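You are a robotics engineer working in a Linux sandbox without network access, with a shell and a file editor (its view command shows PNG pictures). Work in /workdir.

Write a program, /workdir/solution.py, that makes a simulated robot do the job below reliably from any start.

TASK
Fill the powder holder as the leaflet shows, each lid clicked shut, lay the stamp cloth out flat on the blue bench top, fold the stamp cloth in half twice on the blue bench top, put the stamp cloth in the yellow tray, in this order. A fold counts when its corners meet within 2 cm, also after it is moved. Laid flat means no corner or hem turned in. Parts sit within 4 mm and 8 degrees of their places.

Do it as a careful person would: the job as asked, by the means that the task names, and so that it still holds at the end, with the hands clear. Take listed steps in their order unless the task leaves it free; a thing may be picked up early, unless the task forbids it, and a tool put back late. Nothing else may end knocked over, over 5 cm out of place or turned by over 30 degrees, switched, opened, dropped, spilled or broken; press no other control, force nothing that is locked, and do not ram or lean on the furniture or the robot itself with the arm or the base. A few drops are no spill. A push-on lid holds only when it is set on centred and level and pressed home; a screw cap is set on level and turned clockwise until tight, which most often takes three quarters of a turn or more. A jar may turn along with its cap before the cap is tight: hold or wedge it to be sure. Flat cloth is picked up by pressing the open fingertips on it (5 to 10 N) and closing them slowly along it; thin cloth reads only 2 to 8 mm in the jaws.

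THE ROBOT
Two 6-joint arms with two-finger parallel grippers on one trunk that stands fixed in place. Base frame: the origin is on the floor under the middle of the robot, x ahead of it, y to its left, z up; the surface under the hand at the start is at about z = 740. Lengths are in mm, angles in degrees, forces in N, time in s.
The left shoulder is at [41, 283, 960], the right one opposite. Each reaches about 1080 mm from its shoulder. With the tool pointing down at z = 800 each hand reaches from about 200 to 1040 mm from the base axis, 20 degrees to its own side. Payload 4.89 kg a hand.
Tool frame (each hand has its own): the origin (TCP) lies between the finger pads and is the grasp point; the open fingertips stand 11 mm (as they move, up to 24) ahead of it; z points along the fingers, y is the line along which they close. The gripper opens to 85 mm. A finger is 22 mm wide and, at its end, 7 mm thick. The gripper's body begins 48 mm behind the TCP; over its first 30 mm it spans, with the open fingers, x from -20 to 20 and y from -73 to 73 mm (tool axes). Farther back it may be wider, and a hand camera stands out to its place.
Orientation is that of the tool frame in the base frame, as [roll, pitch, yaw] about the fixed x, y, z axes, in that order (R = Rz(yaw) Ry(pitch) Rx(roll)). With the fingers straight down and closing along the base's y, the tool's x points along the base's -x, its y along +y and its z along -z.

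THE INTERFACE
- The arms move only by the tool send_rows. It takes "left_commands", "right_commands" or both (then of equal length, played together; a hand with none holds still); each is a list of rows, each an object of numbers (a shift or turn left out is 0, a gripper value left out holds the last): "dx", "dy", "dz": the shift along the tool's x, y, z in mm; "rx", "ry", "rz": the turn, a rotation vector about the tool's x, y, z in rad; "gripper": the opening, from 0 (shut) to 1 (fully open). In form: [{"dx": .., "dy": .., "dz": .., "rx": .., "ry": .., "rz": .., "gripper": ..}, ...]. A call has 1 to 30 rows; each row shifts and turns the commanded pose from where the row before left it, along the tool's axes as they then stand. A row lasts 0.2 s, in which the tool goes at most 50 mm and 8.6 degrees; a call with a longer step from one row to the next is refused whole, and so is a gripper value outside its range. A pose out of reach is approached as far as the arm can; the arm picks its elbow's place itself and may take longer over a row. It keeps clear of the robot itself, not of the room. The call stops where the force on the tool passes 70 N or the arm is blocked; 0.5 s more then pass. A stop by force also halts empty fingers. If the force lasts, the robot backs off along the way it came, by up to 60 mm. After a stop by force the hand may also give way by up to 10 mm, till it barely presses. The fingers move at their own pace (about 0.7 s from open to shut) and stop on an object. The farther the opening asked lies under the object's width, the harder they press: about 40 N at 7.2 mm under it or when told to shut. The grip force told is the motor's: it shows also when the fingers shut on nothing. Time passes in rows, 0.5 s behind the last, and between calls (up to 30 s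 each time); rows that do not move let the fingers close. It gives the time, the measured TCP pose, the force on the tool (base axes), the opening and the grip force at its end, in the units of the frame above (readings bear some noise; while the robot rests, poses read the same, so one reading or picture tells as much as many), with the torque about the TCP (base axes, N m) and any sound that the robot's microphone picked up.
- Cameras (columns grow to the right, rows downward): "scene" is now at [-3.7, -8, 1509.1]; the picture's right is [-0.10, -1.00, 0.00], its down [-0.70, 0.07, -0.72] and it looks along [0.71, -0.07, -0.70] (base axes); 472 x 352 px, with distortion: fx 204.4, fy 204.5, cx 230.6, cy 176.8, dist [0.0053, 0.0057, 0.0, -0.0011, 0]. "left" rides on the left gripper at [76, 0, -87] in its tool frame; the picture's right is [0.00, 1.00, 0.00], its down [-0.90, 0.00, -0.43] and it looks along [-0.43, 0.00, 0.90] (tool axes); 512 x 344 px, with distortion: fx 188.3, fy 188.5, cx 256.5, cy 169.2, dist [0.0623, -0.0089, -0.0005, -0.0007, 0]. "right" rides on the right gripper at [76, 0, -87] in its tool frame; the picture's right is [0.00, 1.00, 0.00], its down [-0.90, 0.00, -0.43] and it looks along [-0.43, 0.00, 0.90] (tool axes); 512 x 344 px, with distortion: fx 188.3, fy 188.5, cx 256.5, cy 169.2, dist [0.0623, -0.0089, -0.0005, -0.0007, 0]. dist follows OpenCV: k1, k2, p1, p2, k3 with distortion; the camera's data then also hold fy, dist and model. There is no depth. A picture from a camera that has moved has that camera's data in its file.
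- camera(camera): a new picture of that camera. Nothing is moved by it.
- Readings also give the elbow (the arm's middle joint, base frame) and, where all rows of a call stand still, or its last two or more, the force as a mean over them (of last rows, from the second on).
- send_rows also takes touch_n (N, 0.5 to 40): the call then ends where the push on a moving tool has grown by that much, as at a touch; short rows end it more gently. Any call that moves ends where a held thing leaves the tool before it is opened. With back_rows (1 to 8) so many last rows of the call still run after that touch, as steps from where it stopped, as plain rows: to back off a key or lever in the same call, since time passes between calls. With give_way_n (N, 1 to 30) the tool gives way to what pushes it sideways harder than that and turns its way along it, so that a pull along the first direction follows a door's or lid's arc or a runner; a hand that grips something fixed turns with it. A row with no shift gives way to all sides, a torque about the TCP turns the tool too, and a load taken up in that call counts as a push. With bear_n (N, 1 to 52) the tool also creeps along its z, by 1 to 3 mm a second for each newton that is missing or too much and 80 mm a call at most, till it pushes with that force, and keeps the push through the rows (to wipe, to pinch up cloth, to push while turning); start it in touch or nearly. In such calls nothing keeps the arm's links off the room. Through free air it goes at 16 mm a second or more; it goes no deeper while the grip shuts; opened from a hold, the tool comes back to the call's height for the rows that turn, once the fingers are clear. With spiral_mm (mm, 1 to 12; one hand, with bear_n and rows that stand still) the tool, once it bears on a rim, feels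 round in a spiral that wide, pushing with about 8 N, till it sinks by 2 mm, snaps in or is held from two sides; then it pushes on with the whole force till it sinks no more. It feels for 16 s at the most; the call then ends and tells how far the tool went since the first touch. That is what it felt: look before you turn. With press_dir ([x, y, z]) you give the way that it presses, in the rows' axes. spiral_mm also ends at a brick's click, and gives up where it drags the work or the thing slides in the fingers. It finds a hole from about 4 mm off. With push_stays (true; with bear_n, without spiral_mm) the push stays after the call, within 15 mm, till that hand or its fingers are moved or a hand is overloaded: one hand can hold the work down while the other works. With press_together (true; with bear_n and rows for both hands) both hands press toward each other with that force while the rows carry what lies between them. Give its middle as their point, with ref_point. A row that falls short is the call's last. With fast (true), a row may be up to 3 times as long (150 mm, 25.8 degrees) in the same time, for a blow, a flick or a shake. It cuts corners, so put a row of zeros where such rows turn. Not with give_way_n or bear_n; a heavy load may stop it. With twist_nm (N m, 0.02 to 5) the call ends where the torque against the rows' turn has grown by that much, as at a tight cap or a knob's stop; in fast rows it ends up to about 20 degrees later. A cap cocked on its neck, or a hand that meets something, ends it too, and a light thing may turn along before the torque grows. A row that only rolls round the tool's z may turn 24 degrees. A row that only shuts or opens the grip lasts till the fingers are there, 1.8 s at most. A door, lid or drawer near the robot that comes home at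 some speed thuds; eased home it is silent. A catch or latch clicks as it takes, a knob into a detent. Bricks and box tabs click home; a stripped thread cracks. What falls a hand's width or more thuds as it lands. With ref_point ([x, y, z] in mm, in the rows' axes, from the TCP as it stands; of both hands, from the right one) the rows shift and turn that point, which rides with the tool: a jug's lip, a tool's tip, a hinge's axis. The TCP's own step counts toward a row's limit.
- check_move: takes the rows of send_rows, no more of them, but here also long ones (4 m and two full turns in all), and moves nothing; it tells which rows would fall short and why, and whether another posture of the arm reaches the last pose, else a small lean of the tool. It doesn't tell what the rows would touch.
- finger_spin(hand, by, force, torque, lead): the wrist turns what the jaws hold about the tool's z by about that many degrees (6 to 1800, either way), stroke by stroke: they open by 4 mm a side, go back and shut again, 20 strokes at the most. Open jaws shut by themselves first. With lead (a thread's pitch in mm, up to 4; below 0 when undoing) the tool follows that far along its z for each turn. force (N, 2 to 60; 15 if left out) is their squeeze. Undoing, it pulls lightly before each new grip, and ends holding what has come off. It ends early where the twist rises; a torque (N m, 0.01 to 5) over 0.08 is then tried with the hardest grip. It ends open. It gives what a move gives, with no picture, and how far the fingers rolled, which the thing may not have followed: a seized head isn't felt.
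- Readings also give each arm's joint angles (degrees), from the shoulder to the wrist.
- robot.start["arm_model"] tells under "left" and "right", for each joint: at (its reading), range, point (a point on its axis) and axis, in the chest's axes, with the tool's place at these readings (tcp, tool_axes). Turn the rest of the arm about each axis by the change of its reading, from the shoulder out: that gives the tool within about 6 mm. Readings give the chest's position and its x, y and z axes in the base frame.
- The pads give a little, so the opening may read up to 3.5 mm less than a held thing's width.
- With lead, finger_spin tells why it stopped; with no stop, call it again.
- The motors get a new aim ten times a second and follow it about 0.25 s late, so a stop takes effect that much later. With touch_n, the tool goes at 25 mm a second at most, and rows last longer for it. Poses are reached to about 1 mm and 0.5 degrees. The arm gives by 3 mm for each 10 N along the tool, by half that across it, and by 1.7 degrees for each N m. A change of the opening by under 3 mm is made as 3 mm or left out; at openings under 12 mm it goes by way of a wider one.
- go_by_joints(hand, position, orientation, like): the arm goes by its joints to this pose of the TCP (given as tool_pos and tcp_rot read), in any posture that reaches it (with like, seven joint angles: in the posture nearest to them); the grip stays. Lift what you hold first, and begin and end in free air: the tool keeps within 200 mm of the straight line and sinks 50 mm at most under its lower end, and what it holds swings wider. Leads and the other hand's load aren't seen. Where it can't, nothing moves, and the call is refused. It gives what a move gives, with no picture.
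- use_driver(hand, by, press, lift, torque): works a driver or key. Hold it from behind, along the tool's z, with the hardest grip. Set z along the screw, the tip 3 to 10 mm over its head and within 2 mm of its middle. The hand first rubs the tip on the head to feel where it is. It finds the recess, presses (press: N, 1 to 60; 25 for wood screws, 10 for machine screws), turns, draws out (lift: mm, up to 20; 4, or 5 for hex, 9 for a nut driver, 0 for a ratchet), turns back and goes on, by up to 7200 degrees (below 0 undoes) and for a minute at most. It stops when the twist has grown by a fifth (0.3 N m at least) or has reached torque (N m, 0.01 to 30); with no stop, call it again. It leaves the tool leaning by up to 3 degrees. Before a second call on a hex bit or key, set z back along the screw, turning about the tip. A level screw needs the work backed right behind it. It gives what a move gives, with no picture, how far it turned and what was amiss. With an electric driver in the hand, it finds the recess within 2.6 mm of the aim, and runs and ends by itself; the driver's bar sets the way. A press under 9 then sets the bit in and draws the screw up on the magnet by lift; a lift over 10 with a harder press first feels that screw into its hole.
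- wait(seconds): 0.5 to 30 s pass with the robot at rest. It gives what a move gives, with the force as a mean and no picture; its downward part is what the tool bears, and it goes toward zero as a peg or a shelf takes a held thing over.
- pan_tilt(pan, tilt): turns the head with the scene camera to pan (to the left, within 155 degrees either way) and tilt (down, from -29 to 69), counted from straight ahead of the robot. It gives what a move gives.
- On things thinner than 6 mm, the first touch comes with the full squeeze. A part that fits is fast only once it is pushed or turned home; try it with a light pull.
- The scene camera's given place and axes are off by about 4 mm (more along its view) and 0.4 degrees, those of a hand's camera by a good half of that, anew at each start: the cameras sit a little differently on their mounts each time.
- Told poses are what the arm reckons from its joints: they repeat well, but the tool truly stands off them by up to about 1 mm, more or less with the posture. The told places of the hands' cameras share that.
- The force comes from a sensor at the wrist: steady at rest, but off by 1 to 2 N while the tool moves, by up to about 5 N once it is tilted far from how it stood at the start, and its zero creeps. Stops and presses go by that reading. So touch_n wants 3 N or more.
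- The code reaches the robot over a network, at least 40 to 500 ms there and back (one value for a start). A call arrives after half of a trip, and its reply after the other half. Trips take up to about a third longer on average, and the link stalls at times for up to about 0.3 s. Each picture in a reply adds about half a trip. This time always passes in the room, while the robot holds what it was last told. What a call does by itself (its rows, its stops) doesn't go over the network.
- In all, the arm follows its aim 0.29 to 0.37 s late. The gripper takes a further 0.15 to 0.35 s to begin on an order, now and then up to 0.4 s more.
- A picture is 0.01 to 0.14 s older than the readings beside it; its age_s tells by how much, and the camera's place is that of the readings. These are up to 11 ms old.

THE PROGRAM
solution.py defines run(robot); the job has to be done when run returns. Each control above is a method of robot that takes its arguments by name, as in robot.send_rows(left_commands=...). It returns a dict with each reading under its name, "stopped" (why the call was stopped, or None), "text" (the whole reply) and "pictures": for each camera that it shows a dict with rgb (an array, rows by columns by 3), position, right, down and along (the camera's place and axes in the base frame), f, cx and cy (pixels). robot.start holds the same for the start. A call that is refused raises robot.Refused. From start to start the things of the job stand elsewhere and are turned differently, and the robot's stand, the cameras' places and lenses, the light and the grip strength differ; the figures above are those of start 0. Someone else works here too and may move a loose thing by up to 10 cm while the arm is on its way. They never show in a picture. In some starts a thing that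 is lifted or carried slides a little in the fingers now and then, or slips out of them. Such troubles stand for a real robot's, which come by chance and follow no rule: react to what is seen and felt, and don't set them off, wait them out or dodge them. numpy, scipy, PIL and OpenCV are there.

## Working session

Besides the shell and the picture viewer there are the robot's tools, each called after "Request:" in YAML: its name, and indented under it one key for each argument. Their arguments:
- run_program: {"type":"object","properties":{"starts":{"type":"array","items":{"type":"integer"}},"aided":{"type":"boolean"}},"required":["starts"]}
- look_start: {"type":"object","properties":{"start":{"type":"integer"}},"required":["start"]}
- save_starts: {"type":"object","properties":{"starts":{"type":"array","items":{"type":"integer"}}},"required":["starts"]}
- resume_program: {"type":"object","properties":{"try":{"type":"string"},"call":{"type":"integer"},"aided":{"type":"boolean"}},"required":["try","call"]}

Start 0 reads:
clock: 0.0
left_tool_pos: [588.8, 209.5, 1007.6]
left_tcp_rot: [180.0, 0.0, -180.0]
left_contact_force: [0.0, 0.0, 0.0]
left_wrist_torque: [0.0, 0.0, 0.0]
left_width: 85.0
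left_grip_force: 0.1
left_joint angles: [8.1, 11.2, 0.0, 97.8, 109.0, 90.0, 8.1]
left_elbow: [140.8, 400.9, 1377.0]
right_tool_pos: [614.8, -329.2, 1059.6]
right_tcp_rot: [179.9, 0.0, -179.9]
right_contact_force: [0.0, 0.0, 0.0]
right_wrist_torque: [0.0, 0.0, 0.0]
right_width: 85.0
right_grip_force: 0.1
right_joint angles: [-4.5, 8.4, 0.0, 93.3, 101.7, 89.9, -4.6]
right_elbow: [122.0, -418.0, 1380.1]
chest position: [0.2, 0.0, 960.0]
chest axes: [[1.0, 0.0, 0.0], [0.0, 1.0, 0.0], [0.0, 0.0, 1.0]]
head pan, tilt: [-5.5, 44.3]
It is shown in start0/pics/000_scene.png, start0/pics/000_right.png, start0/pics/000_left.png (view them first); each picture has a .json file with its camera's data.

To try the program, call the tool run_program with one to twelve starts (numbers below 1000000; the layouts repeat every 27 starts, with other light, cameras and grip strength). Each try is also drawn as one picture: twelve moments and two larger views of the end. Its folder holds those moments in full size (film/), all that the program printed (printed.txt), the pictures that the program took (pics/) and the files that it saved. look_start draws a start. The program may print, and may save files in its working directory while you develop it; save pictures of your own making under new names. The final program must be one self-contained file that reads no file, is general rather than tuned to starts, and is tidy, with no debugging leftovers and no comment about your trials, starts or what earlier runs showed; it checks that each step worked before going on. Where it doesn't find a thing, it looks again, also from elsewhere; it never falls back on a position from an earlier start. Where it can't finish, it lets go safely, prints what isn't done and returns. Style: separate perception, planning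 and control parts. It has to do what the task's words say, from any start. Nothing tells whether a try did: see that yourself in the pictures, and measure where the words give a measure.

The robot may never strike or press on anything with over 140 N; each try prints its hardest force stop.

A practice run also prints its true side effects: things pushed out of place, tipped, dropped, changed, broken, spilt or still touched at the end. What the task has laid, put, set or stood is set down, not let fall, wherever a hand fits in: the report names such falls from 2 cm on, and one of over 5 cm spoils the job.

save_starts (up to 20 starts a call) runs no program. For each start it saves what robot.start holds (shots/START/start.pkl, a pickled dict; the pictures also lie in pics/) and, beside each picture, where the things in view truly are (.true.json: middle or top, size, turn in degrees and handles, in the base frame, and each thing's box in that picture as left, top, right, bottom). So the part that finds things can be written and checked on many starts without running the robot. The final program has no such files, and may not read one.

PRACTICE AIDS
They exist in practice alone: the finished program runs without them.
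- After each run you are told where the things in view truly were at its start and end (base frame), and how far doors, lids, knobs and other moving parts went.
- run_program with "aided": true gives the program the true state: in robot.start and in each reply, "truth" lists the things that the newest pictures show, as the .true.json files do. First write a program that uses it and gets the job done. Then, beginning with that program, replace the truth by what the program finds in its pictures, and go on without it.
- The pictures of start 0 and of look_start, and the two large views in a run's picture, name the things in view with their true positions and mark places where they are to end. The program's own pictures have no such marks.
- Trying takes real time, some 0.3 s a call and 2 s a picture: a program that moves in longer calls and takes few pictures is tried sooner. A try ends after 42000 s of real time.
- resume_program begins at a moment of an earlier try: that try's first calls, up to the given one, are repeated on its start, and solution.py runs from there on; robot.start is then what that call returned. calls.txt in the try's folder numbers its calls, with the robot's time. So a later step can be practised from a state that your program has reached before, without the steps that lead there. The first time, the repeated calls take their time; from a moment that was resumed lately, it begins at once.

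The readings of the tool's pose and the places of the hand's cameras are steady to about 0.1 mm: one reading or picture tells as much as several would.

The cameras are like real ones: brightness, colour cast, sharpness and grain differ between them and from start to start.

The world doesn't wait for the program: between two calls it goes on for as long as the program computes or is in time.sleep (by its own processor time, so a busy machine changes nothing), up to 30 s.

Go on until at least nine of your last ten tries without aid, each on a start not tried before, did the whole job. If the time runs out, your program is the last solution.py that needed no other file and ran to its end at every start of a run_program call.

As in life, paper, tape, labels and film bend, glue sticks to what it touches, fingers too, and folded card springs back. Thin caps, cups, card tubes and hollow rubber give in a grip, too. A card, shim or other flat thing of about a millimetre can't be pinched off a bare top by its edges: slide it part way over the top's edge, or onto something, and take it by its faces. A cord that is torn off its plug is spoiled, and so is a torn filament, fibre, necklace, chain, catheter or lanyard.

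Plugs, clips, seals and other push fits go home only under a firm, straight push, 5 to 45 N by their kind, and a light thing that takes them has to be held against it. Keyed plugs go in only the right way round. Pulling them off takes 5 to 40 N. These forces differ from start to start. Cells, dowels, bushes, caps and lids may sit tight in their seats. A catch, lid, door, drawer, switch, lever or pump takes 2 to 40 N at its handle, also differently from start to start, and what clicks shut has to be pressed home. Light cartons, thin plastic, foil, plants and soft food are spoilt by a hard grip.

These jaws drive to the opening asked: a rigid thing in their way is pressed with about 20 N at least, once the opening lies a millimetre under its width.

```bash
cd /workdir; ls -laR . | head -50; cat start0/pics/*.json; nproc; free -g; python3 -V; pip list 2>/dev/null
```

```text
.:
total 16
drwxr-xr-x  4 agent agent 4096 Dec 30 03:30 .
drwxr-xr-x 22 root  root  4096 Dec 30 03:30 ..
drwxr-xr-x  2 agent agent 4096 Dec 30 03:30 pics
drwxr-xr-x  3 agent agent 4096 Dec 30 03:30 start0

./pics:
total 8
drwxr-xr-x 2 agent agent 4096 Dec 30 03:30 .
drwxr-xr-x 4 agent agent 4096 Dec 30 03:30 ..

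./start0:
total 12
drwxr-xr-x 3 agent agent 4096 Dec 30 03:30 .
drwxr-xr-x 4 agent agent 4096 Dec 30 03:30 ..
drwxr-xr-x 2 agent agent 4096 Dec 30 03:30 pics

./start0/pics:
total 720
drwxr-xr-x 2 agent agent   4096 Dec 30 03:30 .
drwxr-xr-x 3 agent agent   4096 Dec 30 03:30 ..
-rw-r--r-- 1 agent agent    273 Jan  1  1970 000_left.json
-rw-r--r-- 1 agent agent 266645 Jan  1  1970 000_left.png
-rw-r--r-- 1 agent agent    274 Jan  1  1970 000_right.json
-rw-r--r-- 1 agent agent 221990 Jan  1  1970 000_right.png
-rw-r--r-- 1 agent agent    270 Jan  1  1970 000_scene.json
-rw-r--r-- 1 agent agent 218910 Jan  1  1970 000_scene.png
{"position": [512.3, 209.3, 1093.6], "right": [0.0001, 1.0, 0.0003], "down": [0.9022, -0.0002, 0.4314], "along": [0.4314, 0.0003, -0.9022], "f": 188.3, "cx": 256.5, "cy": 169.2, "fy": 188.5, "dist": [0.0623, -0.0089, -0.0005, -0.0007, 0], "model": "radial", "age_s": 0.025}{"position": [538.0, -330.1, 1146.8], "right": [-0.0007, 1.0, 0.0012], "down": [0.9021, 0.0002, 0.4314], "along": [0.4314, 0.0013, -0.9021], "f": 188.3, "cx": 256.5, "cy": 169.2, "fy": 188.5, "dist": [0.0623, -0.0089, -0.0005, -0.0007, 0], "model": "radial", "age_s": 0.028}{"position": [-3.7, -8.0, 1509.1], "right": [-0.0963, -0.9953, 0.0], "down": [-0.6954, 0.0673, -0.7155], "along": [0.7121, -0.0689, -0.6987], "f": 204.4, "cx": 230.6, "cy": 176.8, "fy": 204.5, "dist": [0.0053, 0.0057, 0.0, -0.0011, 0], "model": "radial", "age_s": 0.049}2
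               total        used        free      shared  buff/cache   available
Mem:               3           0           3           0           0           3
Swap:              0           0           0
Python 3.13.15
```

View /workdir/start0/pics/000_scene.png

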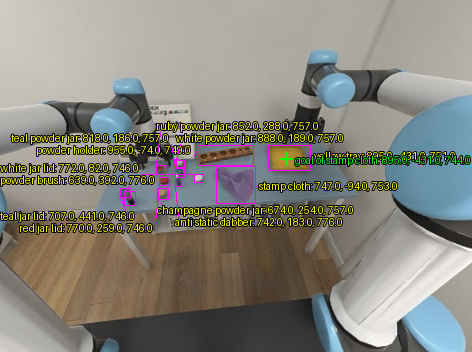

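View /workdir/start0/pics/000_right.png

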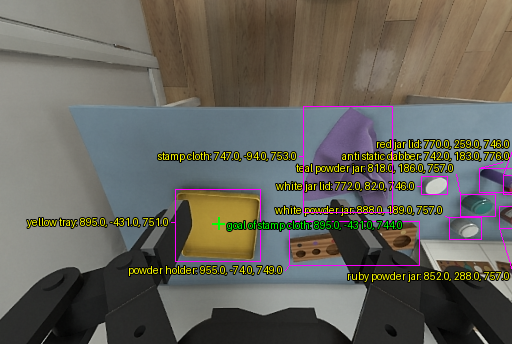

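View /workdir/start0/pics/000_left.png

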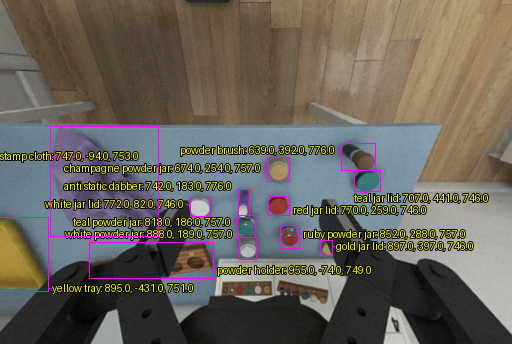

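Request:
save_starts:
  starts: [0,1,2,3,4,5,6,7,8,9,10,11,12,13,14,15,16,17,18,19]

```text
shots/0: start.pkl, pics/000_scene.true.json, pics/000_right.true.json, pics/000_left.true.json
shots/1: start.pkl, pics/000_scene.true.json, pics/000_right.true.json, pics/000_left.true.json
shots/2: start.pkl, pics/000_scene.true.json, pics/000_right.true.json, pics/000_left.true.json
shots/3: start.pkl, pics/000_scene.true.json, pics/000_right.true.json, pics/000_left.true.json
shots/4: start.pkl, pics/000_scene.true.json, pics/000_right.true.json, pics/000_left.true.json
shots/5: start.pkl, pics/000_scene.true.json, pics/000_right.true.json, pics/000_left.true.json
shots/6: start.pkl, pics/000_scene.true.json, pics/000_right.true.json, pics/000_left.true.json
shots/7: start.pkl, pics/000_scene.true.json, pics/000_right.true.json, pics/000_left.true.json
shots/8: start.pkl, pics/000_scene.true.json, pics/000_right.true.json, pics/000_left.true.json
shots/9: start.pkl, pics/000_scene.true.json, pics/000_right.true.json, pics/000_left.true.json
shots/10: start.pkl, pics/000_scene.true.json, pics/000_right.true.json, pics/000_left.true.json
shots/11: start.pkl, pics/000_scene.true.json, pics/000_right.true.json, pics/000_left.true.json
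shots/12: start.pkl, pics/000_scene.true.json, pics/000_right.true.json, pics/000_left.true.json
shots/13: start.pkl, pics/000_scene.true.json, pics/000_right.true.json, pics/000_left.true.json
shots/14: start.pkl, pics/000_scene.true.json, pics/000_right.true.json, pics/000_left.true.json
shots/15: start.pkl, pics/000_scene.true.json, pics/000_right.true.json, pics/000_left.true.json
shots/16: start.pkl, pics/000_scene.true.json, pics/000_right.true.json, pics/000_left.true.json
shots/17: start.pkl, pics/000_scene.true.json, pics/000_right.true.json, pics/000_left.true.json
shots/18: start.pkl, pics/000_scene.true.json, pics/000_right.true.json, pics/000_left.true.json
shots/19: start.pkl, pics/000_scene.true.json, pics/000_right.true.json, pics/000_left.true.json
```

```bash
cd /workdir; ls -R shots/0; for f in shots/0/pics/*scene*.true.json; do cat $f; done; python3 -c "
import numpy, scipy, cv2, PIL; print(numpy.__version__, scipy.__version__, cv2.__version__, PIL.__version__)"; python3 -c "import matplotlib" ; python3 -c "import skimage"; python3 -c "import torch"; python3 -c "import sklearn"; which gcc g++
```

```text
shots/0:
pics
start.pkl

shots/0/pics:
000_left.json
000_left.png
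000_left.true.json
000_right.json
000_right.png
000_right.true.json
000_scene.json
000_scene.png
000_scene.true.json
{"time_s": 0.0, "things": [{"name": "powder holder", "centre": [955.0, -74.0, 749.0], "size": [322.0, 74.0, 18.0], "yaw": -79.0, "tilt": 0, "foot_top_z": [740.0, 758.0], "box": [197, 145, 253, 165]}, {"name": "champagne powder jar", "centre": [674.0, 254.0, 757.0], "size": [42.0, 42.0, 34.0], "yaw": 85.0, "tilt": 0, "foot_top_z": [740.0, 774.0], "box": [157, 188, 168, 199]}, {"name": "white powder jar", "centre": [888.0, 189.0, 757.0], "size": [42.0, 42.0, 34.0], "yaw": -171.0, "tilt": 0, "foot_top_z": [740.0, 774.0], "box": [176, 160, 184, 168]}, {"name": "teal powder jar", "centre": [818.0, 186.0, 757.0], "size": [42.0, 42.0, 34.0], "yaw": -174.0, "tilt": 0, "foot_top_z": [740.0, 774.0], "box": [175, 167, 184, 177]}, {"name": "ruby powder jar", "centre": [852.0, 288.0, 757.0], "size": [42.0, 42.0, 34.0], "yaw": -60.0, "tilt": 0, "foot_top_z": [740.0, 774.0], "box": [156, 165, 165, 174]}, {"name": "anti static dabber", "centre": [742.0, 183.0, 776.0], "size": [22.0, 22.0, 71.0], "yaw": -162.0, "tilt": 0, "foot_top_z": [740.0, 811.0], "box": [175, 174, 181, 186]}, {"name": "powder brush", "centre": [639.0, 392.0, 776.0], "size": [30.0, 30.0, 72.0], "yaw": 37.0, "tilt": 0, "foot_top_z": [740.0, 812.0], "box": [124, 191, 135, 205]}, {"name": "gold jar lid", "centre": [897.0, 397.0, 746.0], "size": [44.0, 44.0, 13.0], "yaw": -177.0, "tilt": 0, "foot_top_z": [740.0, 753.0]}, {"name": "white jar lid", "centre": [772.0, 82.0, 746.0], "size": [44.0, 44.0, 13.0], "yaw": 94.0, "tilt": 0, "foot_top_z": [740.0, 753.0], "box": [194, 174, 203, 182]}, {"name": "teal jar lid", "centre": [707.0, 441.0, 746.0], "size": [44.0, 44.0, 13.0], "yaw": -73.0, "tilt": 0, "foot_top_z":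 [740.0, 753.0], "box": [120, 188, 130, 197]}, {"name": "red jar lid", "centre": [770.0, 259.0, 746.0], "size": [44.0, 44.0, 13.0], "yaw": 154.0, "tilt": 0, "foot_top_z": [740.0, 753.0], "box": [159, 177, 169, 185]}, {"name": "stamp cloth", "centre": [747.0, -94.0, 753.0], "corners": [[623.0, -93.0, 747.0], [594.0, -141.0, 741.0], [821.0, -214.0, 741.0], [831.0, -23.0, 753.0]], "top_z": 785.0, "own_corners": [[764.0, -11.0, 741.0], [824.0, -54.0, 741.0], [821.0, -214.0, 741.0], [594.0, -141.0, 741.0]], "lies_open": 0.45, "box": [216, 166, 255, 203]}, {"name": "blue bench top", "top": [869.0, -75.0, 740.0], "size": [1240.0, 538.0], "yaw": -90.0}, {"name": "cloth tray", "top": [895.0, -431.0, 744.0], "size": [194.0, 204.0], "yaw": -95.0}, {"name": "yellow tray", "centre": [895.0, -431.0, 751.0], "size": [200.0, 210.0, 22.0], "yaw": -95.0, "tilt": 0, "foot_top_z": [740.0, 762.0], "box": [268, 145, 310, 170]}]}2.3.5 1.16.1 4.12.0 12.3.0Traceback (most recent call last):
  File "<string>", line 1, in <module>
    import matplotlib
ModuleNotFoundError: No module named 'matplotlib'
Traceback (most recent call last):
  File "<string>", line 1, in <module>
    import skimage
ModuleNotFoundError: No module named 'skimage'
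Traceback (most recent call last):
  File "<string>", line 1, in <module>
    import torch
ModuleNotFoundError: No module named 'torch'
Traceback (most recent call last):
  File "<string>", line 1, in <module>
    import sklearn
ModuleNotFoundError: No module named 'sklearn'
which: no gcc in (/usr/local/sbin:/usr/local/bin:/usr/sbin:/usr/bin:/sbin:/bin)
which: no g++ in (/usr/local/sbin:/usr/local/bin:/usr/sbin:/usr/bin:/sbin:/bin)
```

```bash
cd /workdir; mkdir -p tmp; cat > tmp/mont.py <<'E'
import sys, cv2, numpy as np
def mont(files, out, cols, scale=1.0, crop=None):
    ims=[]
    for f in files:
        im=cv2.imread(f)
        if crop: im=im[crop[1]:crop[3],crop[0]:crop[2]]
        im=cv2.resize(im,None,fx=scale,fy=scale,interpolation=cv2.INTER_CUBIC if scale>=1 else cv2.INTER_AREA)
        ims.append(im)
    h=max(i.shape[0] for i in ims); w=max(i.shape[1] for i in ims)
    rows=(len(ims)+cols-1)//cols
    M=np.zeros((rows*h,cols*w,3),np.uint8)
    for k,i in enumerate(ims):
        M[k//cols*h:k//cols*h+i.shape[0],k%cols*w:k%cols*w+i.shape[1]]=i
    cv2.imwrite(out,M)
if __name__=='__main__':
    mont(sys.argv[4:],sys.argv[1],int(sys.argv[2]),float(sys.argv[3]))
E
python3 -c "
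import sys; sys.path.insert(0,'tmp')
from mont import mont
mont([f'shots/{i}/pics/000_scene.png' for i in range(12)],'tmp/a.png',3,1.5,(60,70,400,260))
import pickle
s=pickle.load(open('shots/0/start.pkl','rb'))
for k,v in s.items():
    if k=='pictures':
        print({c:{a:(b if a!='rgb' else b.shape) for a,b in p.items()} for c,p in v.items()})
    else: print(k,':',v)
"
```

```text
stopped : None
text : clock: 0.0
left_tool_pos: [588.8, 209.5, 1007.6]
left_tcp_rot: [180.0, 0.0, -180.0]
left_contact_force: [0.0, 0.0, 0.0]
left_wrist_torque: [0.0, 0.0, 0.0]
left_width: 85.0
left_grip_force: 0.1
left_joint angles: [8.1, 11.2, 0.0, 97.8, 109.0, 90.0, 8.1]
left_elbow: [140.8, 400.9, 1377.0]
right_tool_pos: [614.8, -329.2, 1059.6]
right_tcp_rot: [179.9, 0.0, -179.9]
right_contact_force: [0.0, 0.0, 0.0]
right_wrist_torque: [0.0, 0.0, 0.0]
right_width: 85.0
right_grip_force: 0.1
right_joint angles: [-4.5, 8.4, 0.0, 93.3, 101.7, 89.9, -4.6]
right_elbow: [122.0, -418.0, 1380.1]
chest position: [0.2, 0.0, 960.0]
chest axes: [[1.0, 0.0, 0.0], [0.0, 1.0, 0.0], [0.0, 0.0, 1.0]]
head pan, tilt: [-5.5, 44.3]
clock : 0.0
left_tool_pos : [588.8, 209.5, 1007.6]
left_tcp_rot : [180.0, 0.0, -180.0]
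left_contact_force : [0.0, 0.0, 0.0]
left_wrist_torque : [0.0, 0.0, 0.0]
left_width : 85.0
left_grip_force : 0.1
left_joint angles : [8.1, 11.2, 0.0, 97.8, 109.0, 90.0, 8.1]
left_elbow : [140.8, 400.9, 1377.0]
right_tool_pos : [614.8, -329.2, 1059.6]
right_tcp_rot : [179.9, 0.0, -179.9]
right_contact_force : [0.0, 0.0, 0.0]
right_wrist_torque : [0.0, 0.0, 0.0]
right_width : 85.0
right_grip_force : 0.1
right_joint angles : [-4.5, 8.4, 0.0, 93.3, 101.7, 89.9, -4.6]
right_elbow : [122.0, -418.0, 1380.1]
chest position : [0.2, 0.0, 960.0]
chest axes : [[1.0, 0.0, 0.0], [0.0, 1.0, 0.0], [0.0, 0.0, 1.0]]
head pan, tilt : [-5.5, 44.3]
{'scene': {'position': array([  -3.7,   -8. , 1509.1]), 'right': array([-0.0963, -0.9953,  0.    ]), 'down': array([-0.6954,  0.0673, -0.7155]), 'along': array([ 0.7121, -0.0689, -0.6987]), 'f': 204.4, 'cx': 230.6, 'cy': 176.8, 'fy': 204.5, 'dist': array([ 0.0053,  0.0057,  0.    , -0.0011,  0.    ]), 'model': 'radial', 'age_s': 0.049, 'rgb': (352, 472, 3)}, 'right': {'position': array([ 538. , -330.1, 1146.8]), 'right': array([-7.0e-04,  1.0e+00,  1.2e-03]), 'down': array([9.021e-01, 2.000e-04, 4.314e-01]), 'along': array([ 0.4314,  0.0013, -0.9021]), 'f': 188.3, 'cx': 256.5, 'cy': 169.2, 'fy': 188.5, 'dist': array([ 0.0623, -0.0089, -0.0005, -0.0007,  0.    ]), 'model': 'radial', 'age_s': 0.028, 'rgb': (344, 512, 3)}, 'left': {'position': array([ 512.3,  209.3, 1093.6]), 'right': array([1.e-04, 1.e+00, 3.e-04]), 'down': array([ 9.022e-01, -2.000e-04,  4.314e-01]), 'along': array([ 4.314e-01,  3.000e-04, -9.022e-01]), 'f': 188.3, 'cx': 256.5, 'cy': 169.2, 'fy': 188.5, 'dist': array([ 0.0623, -0.0089, -0.0005, -0.0007,  0.    ]), 'model': 'radial', 'age_s': 0.025, 'rgb': (344, 512, 3)}}
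arm_model : {'left': {'at': [8.11, 11.2, 0.0, 97.77, 108.99, 90.01, 8.13], 'range': [[-170.0, 170.0], [-95.0, 112.0], [0.0, 0.0], [2.0, 164.0], [-66.0, 273.0], [-170.0, 170.0], [-175.0, 175.0]], 'point': [[60.0, 420.0, 0.0], [40.5, 283.4, 0.0], [40.5, 283.4, 0.0], [140.8, 401.4, 416.9], [507.8, 349.1, 289.5], [489.9, 223.4, 289.5], [588.9, 209.3, 189.5]], 'axis': [[0.0, 0.0, -1.0], [0.141, 0.99, 0.0], [0.0, 0.0, 0.0], [0.141, 0.99, 0.0], [-0.141, -0.99, 0.0], [0.99, -0.141, 0.0003], [-0.0003, -0.0001, 1.0]], 'slides': [False, False, False, False, False, False, False], 'tcp': [588.9, 209.3, 47.4], 'tool_axes': [[-1.0, -0.0005, -0.0003], [-0.0005, 1.0, 0.0001], [0.0003, 0.0001, -1.0]]}, 'right': {'at': [-4.54, 8.37, 0.0, 93.27, 101.65, 89.94, -4.63], 'range': [[-170.0, 170.0], [-95.0, 112.0], [0.0, 0.0], [2.0, 164.0], [-66.0, 273.0], [-170.0, 170.0], [-175.0, 175.0]], 'point': [[60.0, -420.0, 0.0], [70.9, -282.4, 0.0], [70.9, -282.4, 0.0], [122.2, -417.9, 420.5], [505.0, -448.3, 341.4], [515.0, -321.7, 341.4], [614.7, -329.5, 241.4]], 'axis': [[0.0, 0.0, 1.0], [0.0791, 0.9969, 0.0], [0.0, 0.0, 0.0], [0.0791, 0.9969, 0.0], [-0.0791, -0.9969, 0.0], [-0.9969, 0.0791, -0.0003], [0.0003, 0.001, -1.0]], 'slides': [False, False, False, False, False, False, False], 'tcp': [614.8, -329.3, 99.4], 'tool_axes': [[-1.0, -0.0017, -0.0003], [-0.0017, 1.0, 0.001], [0.0003, 0.001, -1.0]]}}
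```

View /workdir/tmp/a.png

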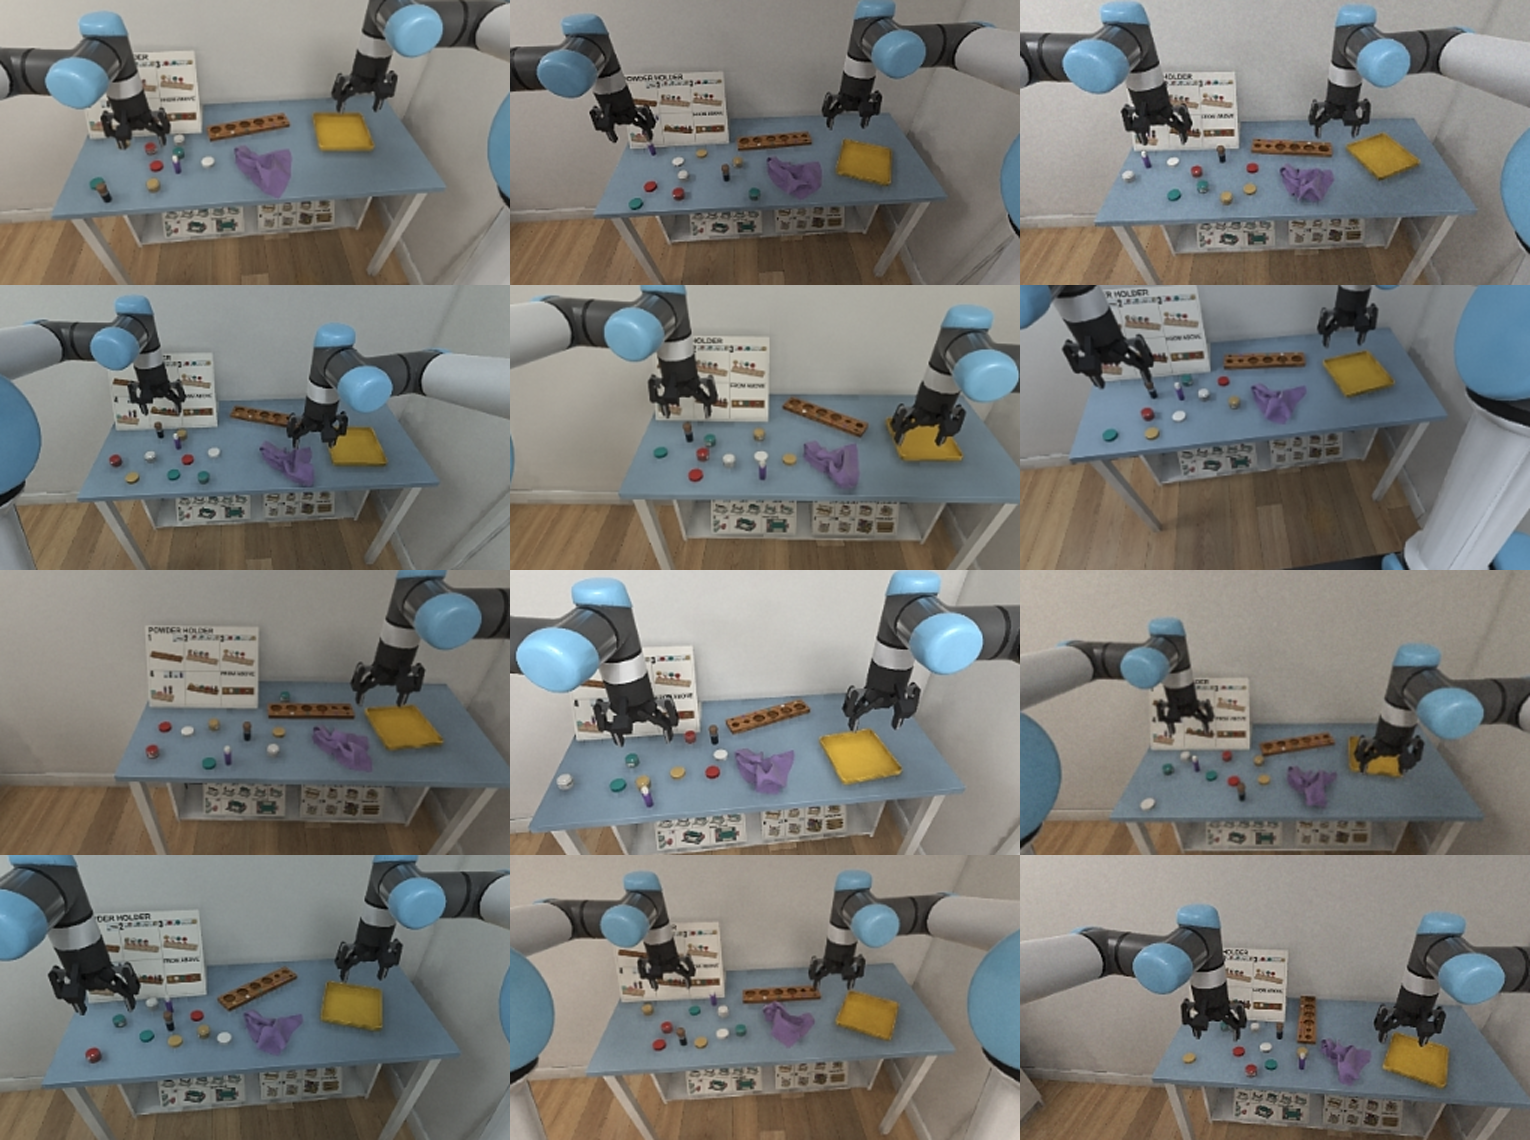

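Request:
save_starts:
  starts: [20,21,22,23,24,25,26,27,28,29]

```text
shots/20: start.pkl, pics/000_scene.true.json, pics/000_right.true.json, pics/000_left.true.json
shots/21: start.pkl, pics/000_scene.true.json, pics/000_right.true.json, pics/000_left.true.json
shots/22: start.pkl, pics/000_scene.true.json, pics/000_right.true.json, pics/000_left.true.json
shots/23: start.pkl, pics/000_scene.true.json, pics/000_right.true.json, pics/000_left.true.json
shots/24: start.pkl, pics/000_scene.true.json, pics/000_right.true.json, pics/000_left.true.json
shots/25: start.pkl, pics/000_scene.true.json, pics/000_right.true.json, pics/000_left.true.json
shots/26: start.pkl, pics/000_scene.true.json, pics/000_right.true.json, pics/000_left.true.json
shots/27: start.pkl, pics/000_scene.true.json, pics/000_right.true.json, pics/000_left.true.json
shots/28: start.pkl, pics/000_scene.true.json, pics/000_right.true.json, pics/000_left.true.json
shots/29: start.pkl, pics/000_scene.true.json, pics/000_right.true.json, pics/000_left.true.json
```

```bash
cd /workdir; cat > tmp/truth.py <<'E'
import json,glob
def truth(i):
    d={}
    for f in glob.glob(f'/workdir/shots/{i}/pics/*.true.json'):
        for t in json.load(open(f))['things']:
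            d.setdefault(t['name'],t)
    return d
E
python3 -c "
import sys,pickle; sys.path.insert(0,'tmp')
from truth import truth
import numpy as np
names=set()
for i in range(30):
    d=truth(i); names|=set(d)
    b=d['blue bench top'];h=d.get('powder holder');t=d.get('yellow tray');c=d['stamp cloth']
    print(i,'bench',b['top'],b['size'],b['yaw'],'hold',h['centre'][:2],h['size'],h['yaw'],'tray',t['centre'][:2],t['size'],t['yaw'],'cloth',c['centre'],c['lies_open'],c['top_z'])
print(names)
for n in sorted(names):
    L=[truth(i).get(n) for i in range(30)]
    L=[l for l in L if l]
    if 'size' in L[0]: print(n,len(L),set(tuple(l['size']) for l in L))
"
```

```text
0 bench [869.0, -75.0, 740.0] [1240.0, 538.0] -90.0 hold [955.0, -74.0] [322.0, 74.0, 18.0] -79.0 tray [895.0, -431.0] [200.0, 210.0, 22.0] -95.0 cloth [747.0, -94.0, 753.0] 0.45 785.0
1 bench [869.0, -75.0, 740.0] [1240.0, 538.0] -90.0 hold [940.0, -97.0] [322.0, 74.0, 18.0] -86.0 tray [787.0, -451.0] [200.0, 210.0, 22.0] -113.0 cloth [742.0, -139.0, 752.0] 0.46 782.0Traceback (most recent call last):
  File "<string>", line 9, in <module>
    print(i,'bench',b['top'],b['size'],b['yaw'],'hold',h['centre'][:2],h['size'],h['yaw'],'tray',t['centre'][:2],t['size'],t['yaw'],'cloth',c['centre'],c['lies_open'],c['top_z'])
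                                                                                                 ~^^^^^^^^^^
TypeError: 'NoneType' object is not subscriptable
```

```bash
cd /workdir; python3 -c "
import sys,pickle; sys.path.insert(0,'tmp')
from truth import truth
import numpy as np
names=set()
for i in range(30):
    d=truth(i); names|=set(d)
    b=d['blue bench top'];h=d.get('powder holder');t=d.get('yellow tray') or d.get('cloth tray');c=d['stamp cloth']
    print(i,'bench',b['top'],b['size'],b['yaw'],'hold',h['centre'][:2],h['yaw'],'tray',(t.get('centre') or t.get('top'))[:2],t['yaw'],'cloth',c['centre'][:2],c['lies_open'],c['top_z'])
print(names)
for n in sorted(names):
    L=[truth(i).get(n) for i in range(30)]
    L=[l for l in L if l]
    if 'size' in L[0]: print(n,len(L),set(tuple(l['size']) for l in L), [np.min([l.get('centre',l.get('top')) for l in L],0),np.max([l.get('centre',l.get('top')) for l in L],0)])
"
```

```text
0 bench [869.0, -75.0, 740.0] [1240.0, 538.0] -90.0 hold [955.0, -74.0] -79.0 tray [895.0, -431.0] -95.0 cloth [747.0, -94.0] 0.45 785.0
1 bench [869.0, -75.0, 740.0] [1240.0, 538.0] -90.0 hold [940.0, -97.0] -86.0 tray [787.0, -451.0] -113.0 cloth [742.0, -139.0] 0.46 782.0
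2 bench [869.0, -75.0, 740.0] [1240.0, 538.0] -90.0 hold [931.0, -106.0] 83.0 tray [870.0, -459.0] -67.0 cloth [738.0, -131.0] 0.34 800.0
3 bench [869.0, -75.0, 740.0] [1240.0, 538.0] -90.0 hold [988.0, -119.0] -109.0 tray [786.0, -443.0] -94.0 cloth [724.0, -159.0] 0.38 784.0
4 bench [919.0, -175.0, 740.0] [1240.0, 538.0] -90.0 hold [1027.0, -204.0] -122.0 tray [900.0, -529.0] -90.0 cloth [782.0, -192.0] 0.35 784.0
5 bench [869.0, -75.0, 740.0] [1240.0, 538.0] -90.0 hold [972.0, -106.0] 85.0 tray [843.0, -450.0] -79.0 cloth [748.0, -110.0] 0.34 800.0
6 bench [919.0, -175.0, 740.0] [1240.0, 538.0] -90.0 hold [974.0, -190.0] -89.0 tray [891.0, -510.0] -82.0 cloth [795.0, -267.0] 0.36 789.0
7 bench [869.0, -75.0, 740.0] [1240.0, 538.0] -90.0 hold [1004.0, -147.0] 109.0 tray [759.0, -415.0] -82.0 cloth [739.0, -85.0] 0.35 795.0
8 bench [869.0, -75.0, 740.0] [1240.0, 538.0] -90.0 hold [970.0, -98.0] -76.0 tray [891.0, -410.0] -101.0 cloth [737.0, -120.0] 0.3 796.0
9 bench [869.0, -75.0, 740.0] [1240.0, 538.0] -90.0 hold [964.0, -106.0] -58.0 tray [833.0, -423.0] -110.0 cloth [748.0, -110.0] 0.34 800.0
10 bench [869.0, -75.0, 740.0] [1240.0, 538.0] -90.0 hold [933.0, -129.0] -89.0 tray [786.0, -449.0] -120.0 cloth [780.0, -116.0] 0.35 794.0
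11 bench [919.0, -125.0, 740.0] [1240.0, 538.0] -90.0 hold [1024.0, -37.0] 179.0 tray [811.0, -435.0] -113.0 cloth [796.0, -160.0] 0.34 792.0
12 bench [869.0, -75.0, 740.0] [1240.0, 538.0] -90.0 hold [1042.0, -156.0] 89.0 tray [779.0, -365.0] -101.0 cloth [735.0, -97.0] 0.33 798.0
13 bench [869.0, -75.0, 740.0] [1240.0, 538.0] -90.0 hold [954.0, -114.0] 73.0 tray [869.0, -434.0] -77.0 cloth [726.0, -98.0] 0.38 790.0
14 bench [869.0, -75.0, 740.0] [1240.0, 538.0] -90.0 hold [1022.0, -178.0] 82.0 tray [724.0, -377.0] -95.0 cloth [748.0, -110.0] 0.34 800.0
15 bench [869.0, -175.0, 740.0] [1240.0, 538.0] -90.0 hold [1035.0, -285.0] 94.0 tray [751.0, -545.0] -75.0 cloth [748.0, -210.0] 0.34 800.0
16 bench [869.0, -25.0, 740.0] [1240.0, 538.0] -90.0 hold [959.0, -36.0] -94.0 tray [773.0, -371.0] -93.0 cloth [760.0, -99.0] 0.37 786.0
17 bench [869.0, -25.0, 740.0] [1240.0, 538.0] -90.0 hold [993.0, -62.0] 61.0 tray [781.0, -378.0] -125.0 cloth [748.0, -60.0] 0.34 800.0
18 bench [869.0, -75.0, 740.0] [1240.0, 538.0] -90.0 hold [951.0, -117.0] -84.0 tray [894.0, -432.0] -97.0 cloth [728.0, -161.0] 0.26 784.0
19 bench [869.0, -75.0, 740.0] [1240.0, 538.0] -90.0 hold [969.0, -137.0] -122.0 tray [905.0, -445.0] -65.0 cloth [748.0, -110.0] 0.34 800.0
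20 bench [869.0, -75.0, 740.0] [1240.0, 538.0] -90.0 hold [978.0, -131.0] 81.0 tray [760.0, -362.0] -81.0 cloth [748.0, -110.0] 0.34 800.0
21 bench [869.0, -75.0, 740.0] [1240.0, 538.0] -90.0 hold [946.0, -122.0] 112.0 tray [790.0, -438.0] -97.0 cloth [748.0, -110.0] 0.34 800.0
22 bench [869.0, -75.0, 740.0] [1240.0, 538.0] -90.0 hold [960.0, -123.0] -73.0 tray [772.0, -431.0] -79.0 cloth [748.0, -110.0] 0.34 800.0
23 bench [869.0, -75.0, 740.0] [1240.0, 538.0] -90.0 hold [975.0, -129.0] -63.0 tray [908.0, -429.0] -87.0 cloth [748.0, -110.0] 0.34 800.0
24 bench [869.0, -25.0, 740.0] [1240.0, 538.0] -90.0 hold [982.0, -45.0] 50.0 tray [861.0, -357.0] -78.0 cloth [748.0, -60.0] 0.34 800.0
25 bench [869.0, -25.0, 740.0] [1240.0, 538.0] -90.0 hold [775.0, 97.0] -1.0 tray [807.0, -367.0] -89.0 cloth [748.0, -60.0] 0.34 800.0
26 bench [869.0, 25.0, 740.0] [1240.0, 538.0] -90.0 hold [986.0, -57.0] 136.0 tray [744.0, -343.0] -81.0 cloth [748.0, -10.0] 0.34 800.0
27 bench [869.0, -75.0, 740.0] [1240.0, 538.0] -90.0 hold [955.0, -74.0] -79.0 tray [895.0, -431.0] -95.0 cloth [747.0, -94.0] 0.45 785.0
28 bench [869.0, -75.0, 740.0] [1240.0, 538.0] -90.0 hold [940.0, -97.0] -86.0 tray [787.0, -451.0] -113.0 cloth [742.0, -139.0] 0.46 782.0
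29 bench [869.0, -75.0, 740.0] [1240.0, 538.0] -90.0 hold [931.0, -106.0] 83.0 tray [870.0, -459.0] -67.0 cloth [738.0, -131.0] 0.34 800.0
{'white jar lid', 'cloth tray', 'champagne powder jar', 'gold jar lid', 'teal powder jar', 'teal jar lid', 'red jar lid', 'ruby powder jar', 'powder leaflet', 'anti static dabber', 'yellow tray', 'blue bench top', 'powder holder', 'powder brush', 'white powder jar', 'stamp cloth'}
anti static dabber 29 {(22.0, 22.0, 71.0)} [array([ 635., -157.,  776.]), array([1010.,  494.,  776.])]
blue bench top 30 {(1240.0, 538.0)} [array([ 869., -175.,  740.]), array([919.,  25., 740.])]
champagne powder jar 30 {(42.0, 42.0, 34.0)} [array([649., -60., 757.]), array([925., 511., 757.])]
cloth tray 30 {(194.0, 204.0)} [array([ 724., -545.,  744.]), array([ 908., -343.,  744.])]
gold jar lid 30 {(44.0, 44.0, 13.0)} [array([648., -67., 746.]), array([897., 401., 746.])]
powder brush 30 {(30.0, 30.0, 72.0)} [array([639., -38., 776.]), array([938., 448., 776.])]
powder holder 30 {(322.0, 74.0, 18.0)} [array([ 775., -285.,  749.]), array([1042.,   97.,  749.])]
powder leaflet 8 {(420.0, 193.0, 265.0)} [array([1026.,  203.,  873.]), array([1041.,  370.,  873.])]
red jar lid 30 {(44.0, 44.0, 13.0)} [array([691.,  26., 746.]), array([887., 422., 746.])]
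ruby powder jar 30 {(42.0, 42.0, 34.0)} [array([654.,  60., 757.]), array([904., 522., 757.])]
teal jar lid 30 {(44.0, 44.0, 13.0)} [array([627.,  92., 746.]), array([893., 527., 746.])]
teal powder jar 30 {(42.0, 42.0, 34.0)} [array([623., -98., 757.]), array([1055.,  511.,  757.])]
white jar lid 30 {(44.0, 44.0, 13.0)} [array([643.,  11., 746.]), array([884., 510., 746.])]
white powder jar 30 {(42.0, 42.0, 34.0)} [array([632., -45., 757.]), array([927., 495., 757.])]
yellow tray 23 {(200.0, 210.0, 22.0)} [array([ 724., -545.,  751.]), array([ 905., -343.,  751.])]
```

```bash
cd /workdir; cat > tmp/topview.py <<'E'
import sys; sys.path.insert(0,'/workdir/tmp')
from truth import truth
import numpy as np, cv2
S=0.3
col={'white':(255,255,255),'champagne':(90,180,220),'gold':(90,180,220),'teal':(140,140,0),'ruby':(30,30,200),'red':(30,30,200),'anti':(200,50,150),'powder':(20,50,90)}
ims=[]
for i in range(27):
    d=truth(i)
    im=np.full((200,440,3),60,np.uint8)
    P=lambda x,y:(int((670-y)*S),int((1220-x)*S))
    def rect(c,s,yaw,color):
        a=np.radians(yaw);u=np.array([np.cos(a),np.sin(a)]);v=np.array([-u[1],u[0]])
        pts=[P(*(np.array(c[:2])+u*s[0]/2*p+v*s[1]/2*q)) for p,q in((1,1),(1,-1),(-1,-1),(-1,1))]
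        cv2.fillPoly(im,[np.array(pts)],color)
    b=d['blue bench top'];rect(b['top'],b['size'],b['yaw'],(200,160,130))
    t=d['cloth tray'];rect(t['top'],[200,210],t['yaw'],(0,200,230))
    h=d['powder holder'];rect(h['centre'],h['size'],h['yaw'],(40,90,160))
    a=np.radians(h['yaw']);cv2.circle(im,P(h['centre'][0]+140*np.cos(a),h['centre'][1]+140*np.sin(a)),3,(0,0,0),-1)
    if 'powder leaflet' in d:
        l=d['powder leaflet'];rect(l['centre'],l['size'],l['yaw'],(230,230,230))
    c=d['stamp cloth'];cv2.fillPoly(im,[np.array([P(*p[:2]) for p in c['corners']])],(190,110,150))
    for k,p in enumerate(c['own_corners']): cv2.circle(im,P(*p[:2]),2,(0,0,0),-1)
    for n,t in d.items():
        if 'jar' in n or 'dabber' in n or 'brush' in n:
            cv2.circle(im,P(*t['centre'][:2]),int(t['size'][0]/2*S+.5),col[n.split()[0]],-1)
            if 'powder jar' in n: cv2.circle(im,P(*t['centre'][:2]),int(t['size'][0]/2*S+.5),(0,0,0),1)
    cv2.putText(im,str(i),(2,14),0,0.5,(255,255,255))
    cv2.line(im,P(1220,0),P(1190,0),(0,255,0))
    ims.append(im)
ims.append(ims[0]*0)
cv2.imwrite('/workdir/tmp/a.png',np.vstack([np.hstack(ims[k:k+4]) for k in range(0,28,4)]))
E
python3 tmp/topview.py; python3 -c "
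import sys; sys.path.insert(0,'tmp')
from truth import truth
for i in range(27):
    d=truth(i)
    if 'powder leaflet' in d: print(i,d['powder leaflet'],d['blue bench top']['top'])
for i in (0,1,2,3,4,6,7,8): print(truth(i)['stamp cloth'])"
```

```text
3 {'name': 'powder leaflet', 'centre': [1036.0, 312.0, 873.0], 'size': [420.0, 193.0, 265.0], 'yaw': -89.0, 'tilt': 0, 'foot_top_z': [740.0, 1005.0], 'box': [132, 115, 206, 167]} [869.0, -75.0, 740.0]
10 {'name': 'powder leaflet', 'centre': [1039.0, 320.0, 873.0], 'size': [420.0, 193.0, 265.0], 'yaw': -90.0, 'tilt': 0, 'foot_top_z': [740.0, 1005.0], 'box': [129, 114, 204, 168]} [869.0, -75.0, 740.0]
15 {'name': 'powder leaflet', 'centre': [1026.0, 203.0, 873.0], 'size': [420.0, 193.0, 265.0], 'yaw': -91.0, 'tilt': 0, 'foot_top_z': [740.0, 1005.0], 'box': [117, 99, 210, 169]} [869.0, -175.0, 740.0]
16 {'name': 'powder leaflet', 'centre': [1039.0, 370.0, 873.0], 'size': [420.0, 193.0, 265.0], 'yaw': -90.0, 'tilt': 0, 'foot_top_z': [740.0, 1005.0], 'box': [130, 118, 202, 170]} [869.0, -25.0, 740.0]
17 {'name': 'powder leaflet', 'centre': [1041.0, 361.0, 873.0], 'size': [420.0, 193.0, 265.0], 'yaw': -90.0, 'tilt': 0, 'foot_top_z': [740.0, 1005.0], 'box': [110, 134, 197, 195]} [869.0, -25.0, 740.0]
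21 {'name': 'powder leaflet', 'centre': [1040.0, 314.0, 873.0], 'size': [420.0, 193.0, 265.0], 'yaw': -90.0, 'tilt': 0, 'foot_top_z': [740.0, 1005.0], 'box': [130, 113, 202, 170]} [869.0, -75.0, 740.0]
23 {'name': 'powder leaflet', 'centre': [1039.0, 320.0, 873.0], 'size': [420.0, 193.0, 265.0], 'yaw': -90.0, 'tilt': 0, 'foot_top_z': [740.0, 1005.0], 'box': [124, 149, 200, 204]} [869.0, -75.0, 740.0]
{'name': 'stamp cloth', 'centre': [747.0, -94.0, 753.0], 'corners': [[623.0, -93.0, 747.0], [594.0, -141.0, 741.0], [821.0, -214.0, 741.0], [831.0, -23.0, 753.0]], 'top_z': 785.0, 'own_corners': [[764.0, -11.0, 741.0], [824.0, -54.0, 741.0], [821.0, -214.0, 741.0], [594.0, -141.0, 741.0]], 'lies_open': 0.45, 'box': [216, 166, 255, 203]}
{'name': 'stamp cloth', 'centre': [742.0, -139.0, 752.0], 'corners': [[688.0, -79.0, 744.0], [624.0, -188.0, 741.0], [806.0, -270.0, 741.0], [842.0, -82.0, 742.0]], 'top_z': 782.0, 'own_corners': [[759.0, -54.0, 741.0], [819.0, -97.0, 741.0], [806.0, -270.0, 741.0], [609.0, -161.0, 741.0]], 'lies_open': 0.46, 'box': [231, 174, 268, 203]}
{'name': 'stamp cloth', 'centre': [738.0, -131.0, 758.0], 'corners': [[643.0, -107.0, 756.0], [645.0, -181.0, 746.0], [804.0, -245.0, 741.0], [825.0, -74.0, 754.0]], 'top_z': 800.0, 'own_corners': [[742.0, -59.0, 741.0], [821.0, -75.0, 741.0], [804.0, -245.0, 741.0], [646.0, -168.0, 741.0]], 'lies_open': 0.34, 'box': [233, 178, 269, 205]}
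{'name': 'stamp cloth', 'centre': [724.0, -159.0, 755.0], 'corners': [[732.0, -82.0, 742.0], [588.0, -231.0, 756.0], [791.0, -271.0, 746.0], [821.0, -93.0, 747.0]], 'top_z': 784.0, 'own_corners': [[732.0, -82.0, 742.0], [814.0, -104.0, 741.0], [791.0, -271.0, 746.0], [588.0, -231.0, 756.0]], 'lies_open': 0.38, 'box': [233, 174, 269, 204]}
{'name': 'stamp cloth', 'centre': [782.0, -192.0, 755.0], 'corners': [[681.0, -201.0, 749.0], [666.0, -251.0, 759.0], [867.0, -294.0, 753.0], [846.0, -113.0, 764.0]], 'top_z': 784.0, 'own_corners': [[784.0, -119.0, 741.0], [859.0, -151.0, 741.0], [867.0, -294.0, 753.0], [663.0, -228.0, 777.0]], 'lies_open': 0.35, 'box': [255, 174, 293, 206]}
{'name': 'stamp cloth', 'centre': [795.0, -267.0, 755.0], 'corners': [[800.0, -186.0, 743.0], [680.0, -355.0, 741.0], [846.0, -378.0, 741.0], [891.0, -220.0, 751.0]], 'top_z': 789.0, 'own_corners': [[800.0, -186.0, 743.0], [870.0, -228.0, 741.0], [846.0, -378.0, 741.0], [680.0, -355.0, 741.0]], 'lies_open': 0.36, 'box': [268, 173, 308, 205]}
{'name': 'stamp cloth', 'centre': [739.0, -85.0, 756.0], 'corners': [[651.0, -61.0, 745.0], [632.0, -130.0, 741.0], [799.0, -203.0, 758.0], [820.0, -20.0, 750.0]], 'top_z': 795.0, 'own_corners': [[748.0, -15.0, 741.0], [808.0, -52.0, 741.0], [799.0, -203.0, 758.0], [632.0, -130.0, 741.0]], 'lies_open': 0.35, 'box': [209, 189, 249, 219]}
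{'name': 'stamp cloth', 'centre': [737.0, -120.0, 758.0], 'corners': [[727.0, -54.0, 748.0], [613.0, -163.0, 765.0], [792.0, -234.0, 755.0], [830.0, -80.0, 751.0]], 'top_z': 796.0, 'own_corners': [[743.0, -47.0, 741.0], [810.0, -88.0, 741.0], [792.0, -234.0, 755.0], [613.0, -163.0, 765.0]], 'lies_open': 0.3, 'box': [238, 200, 272, 229]}
```

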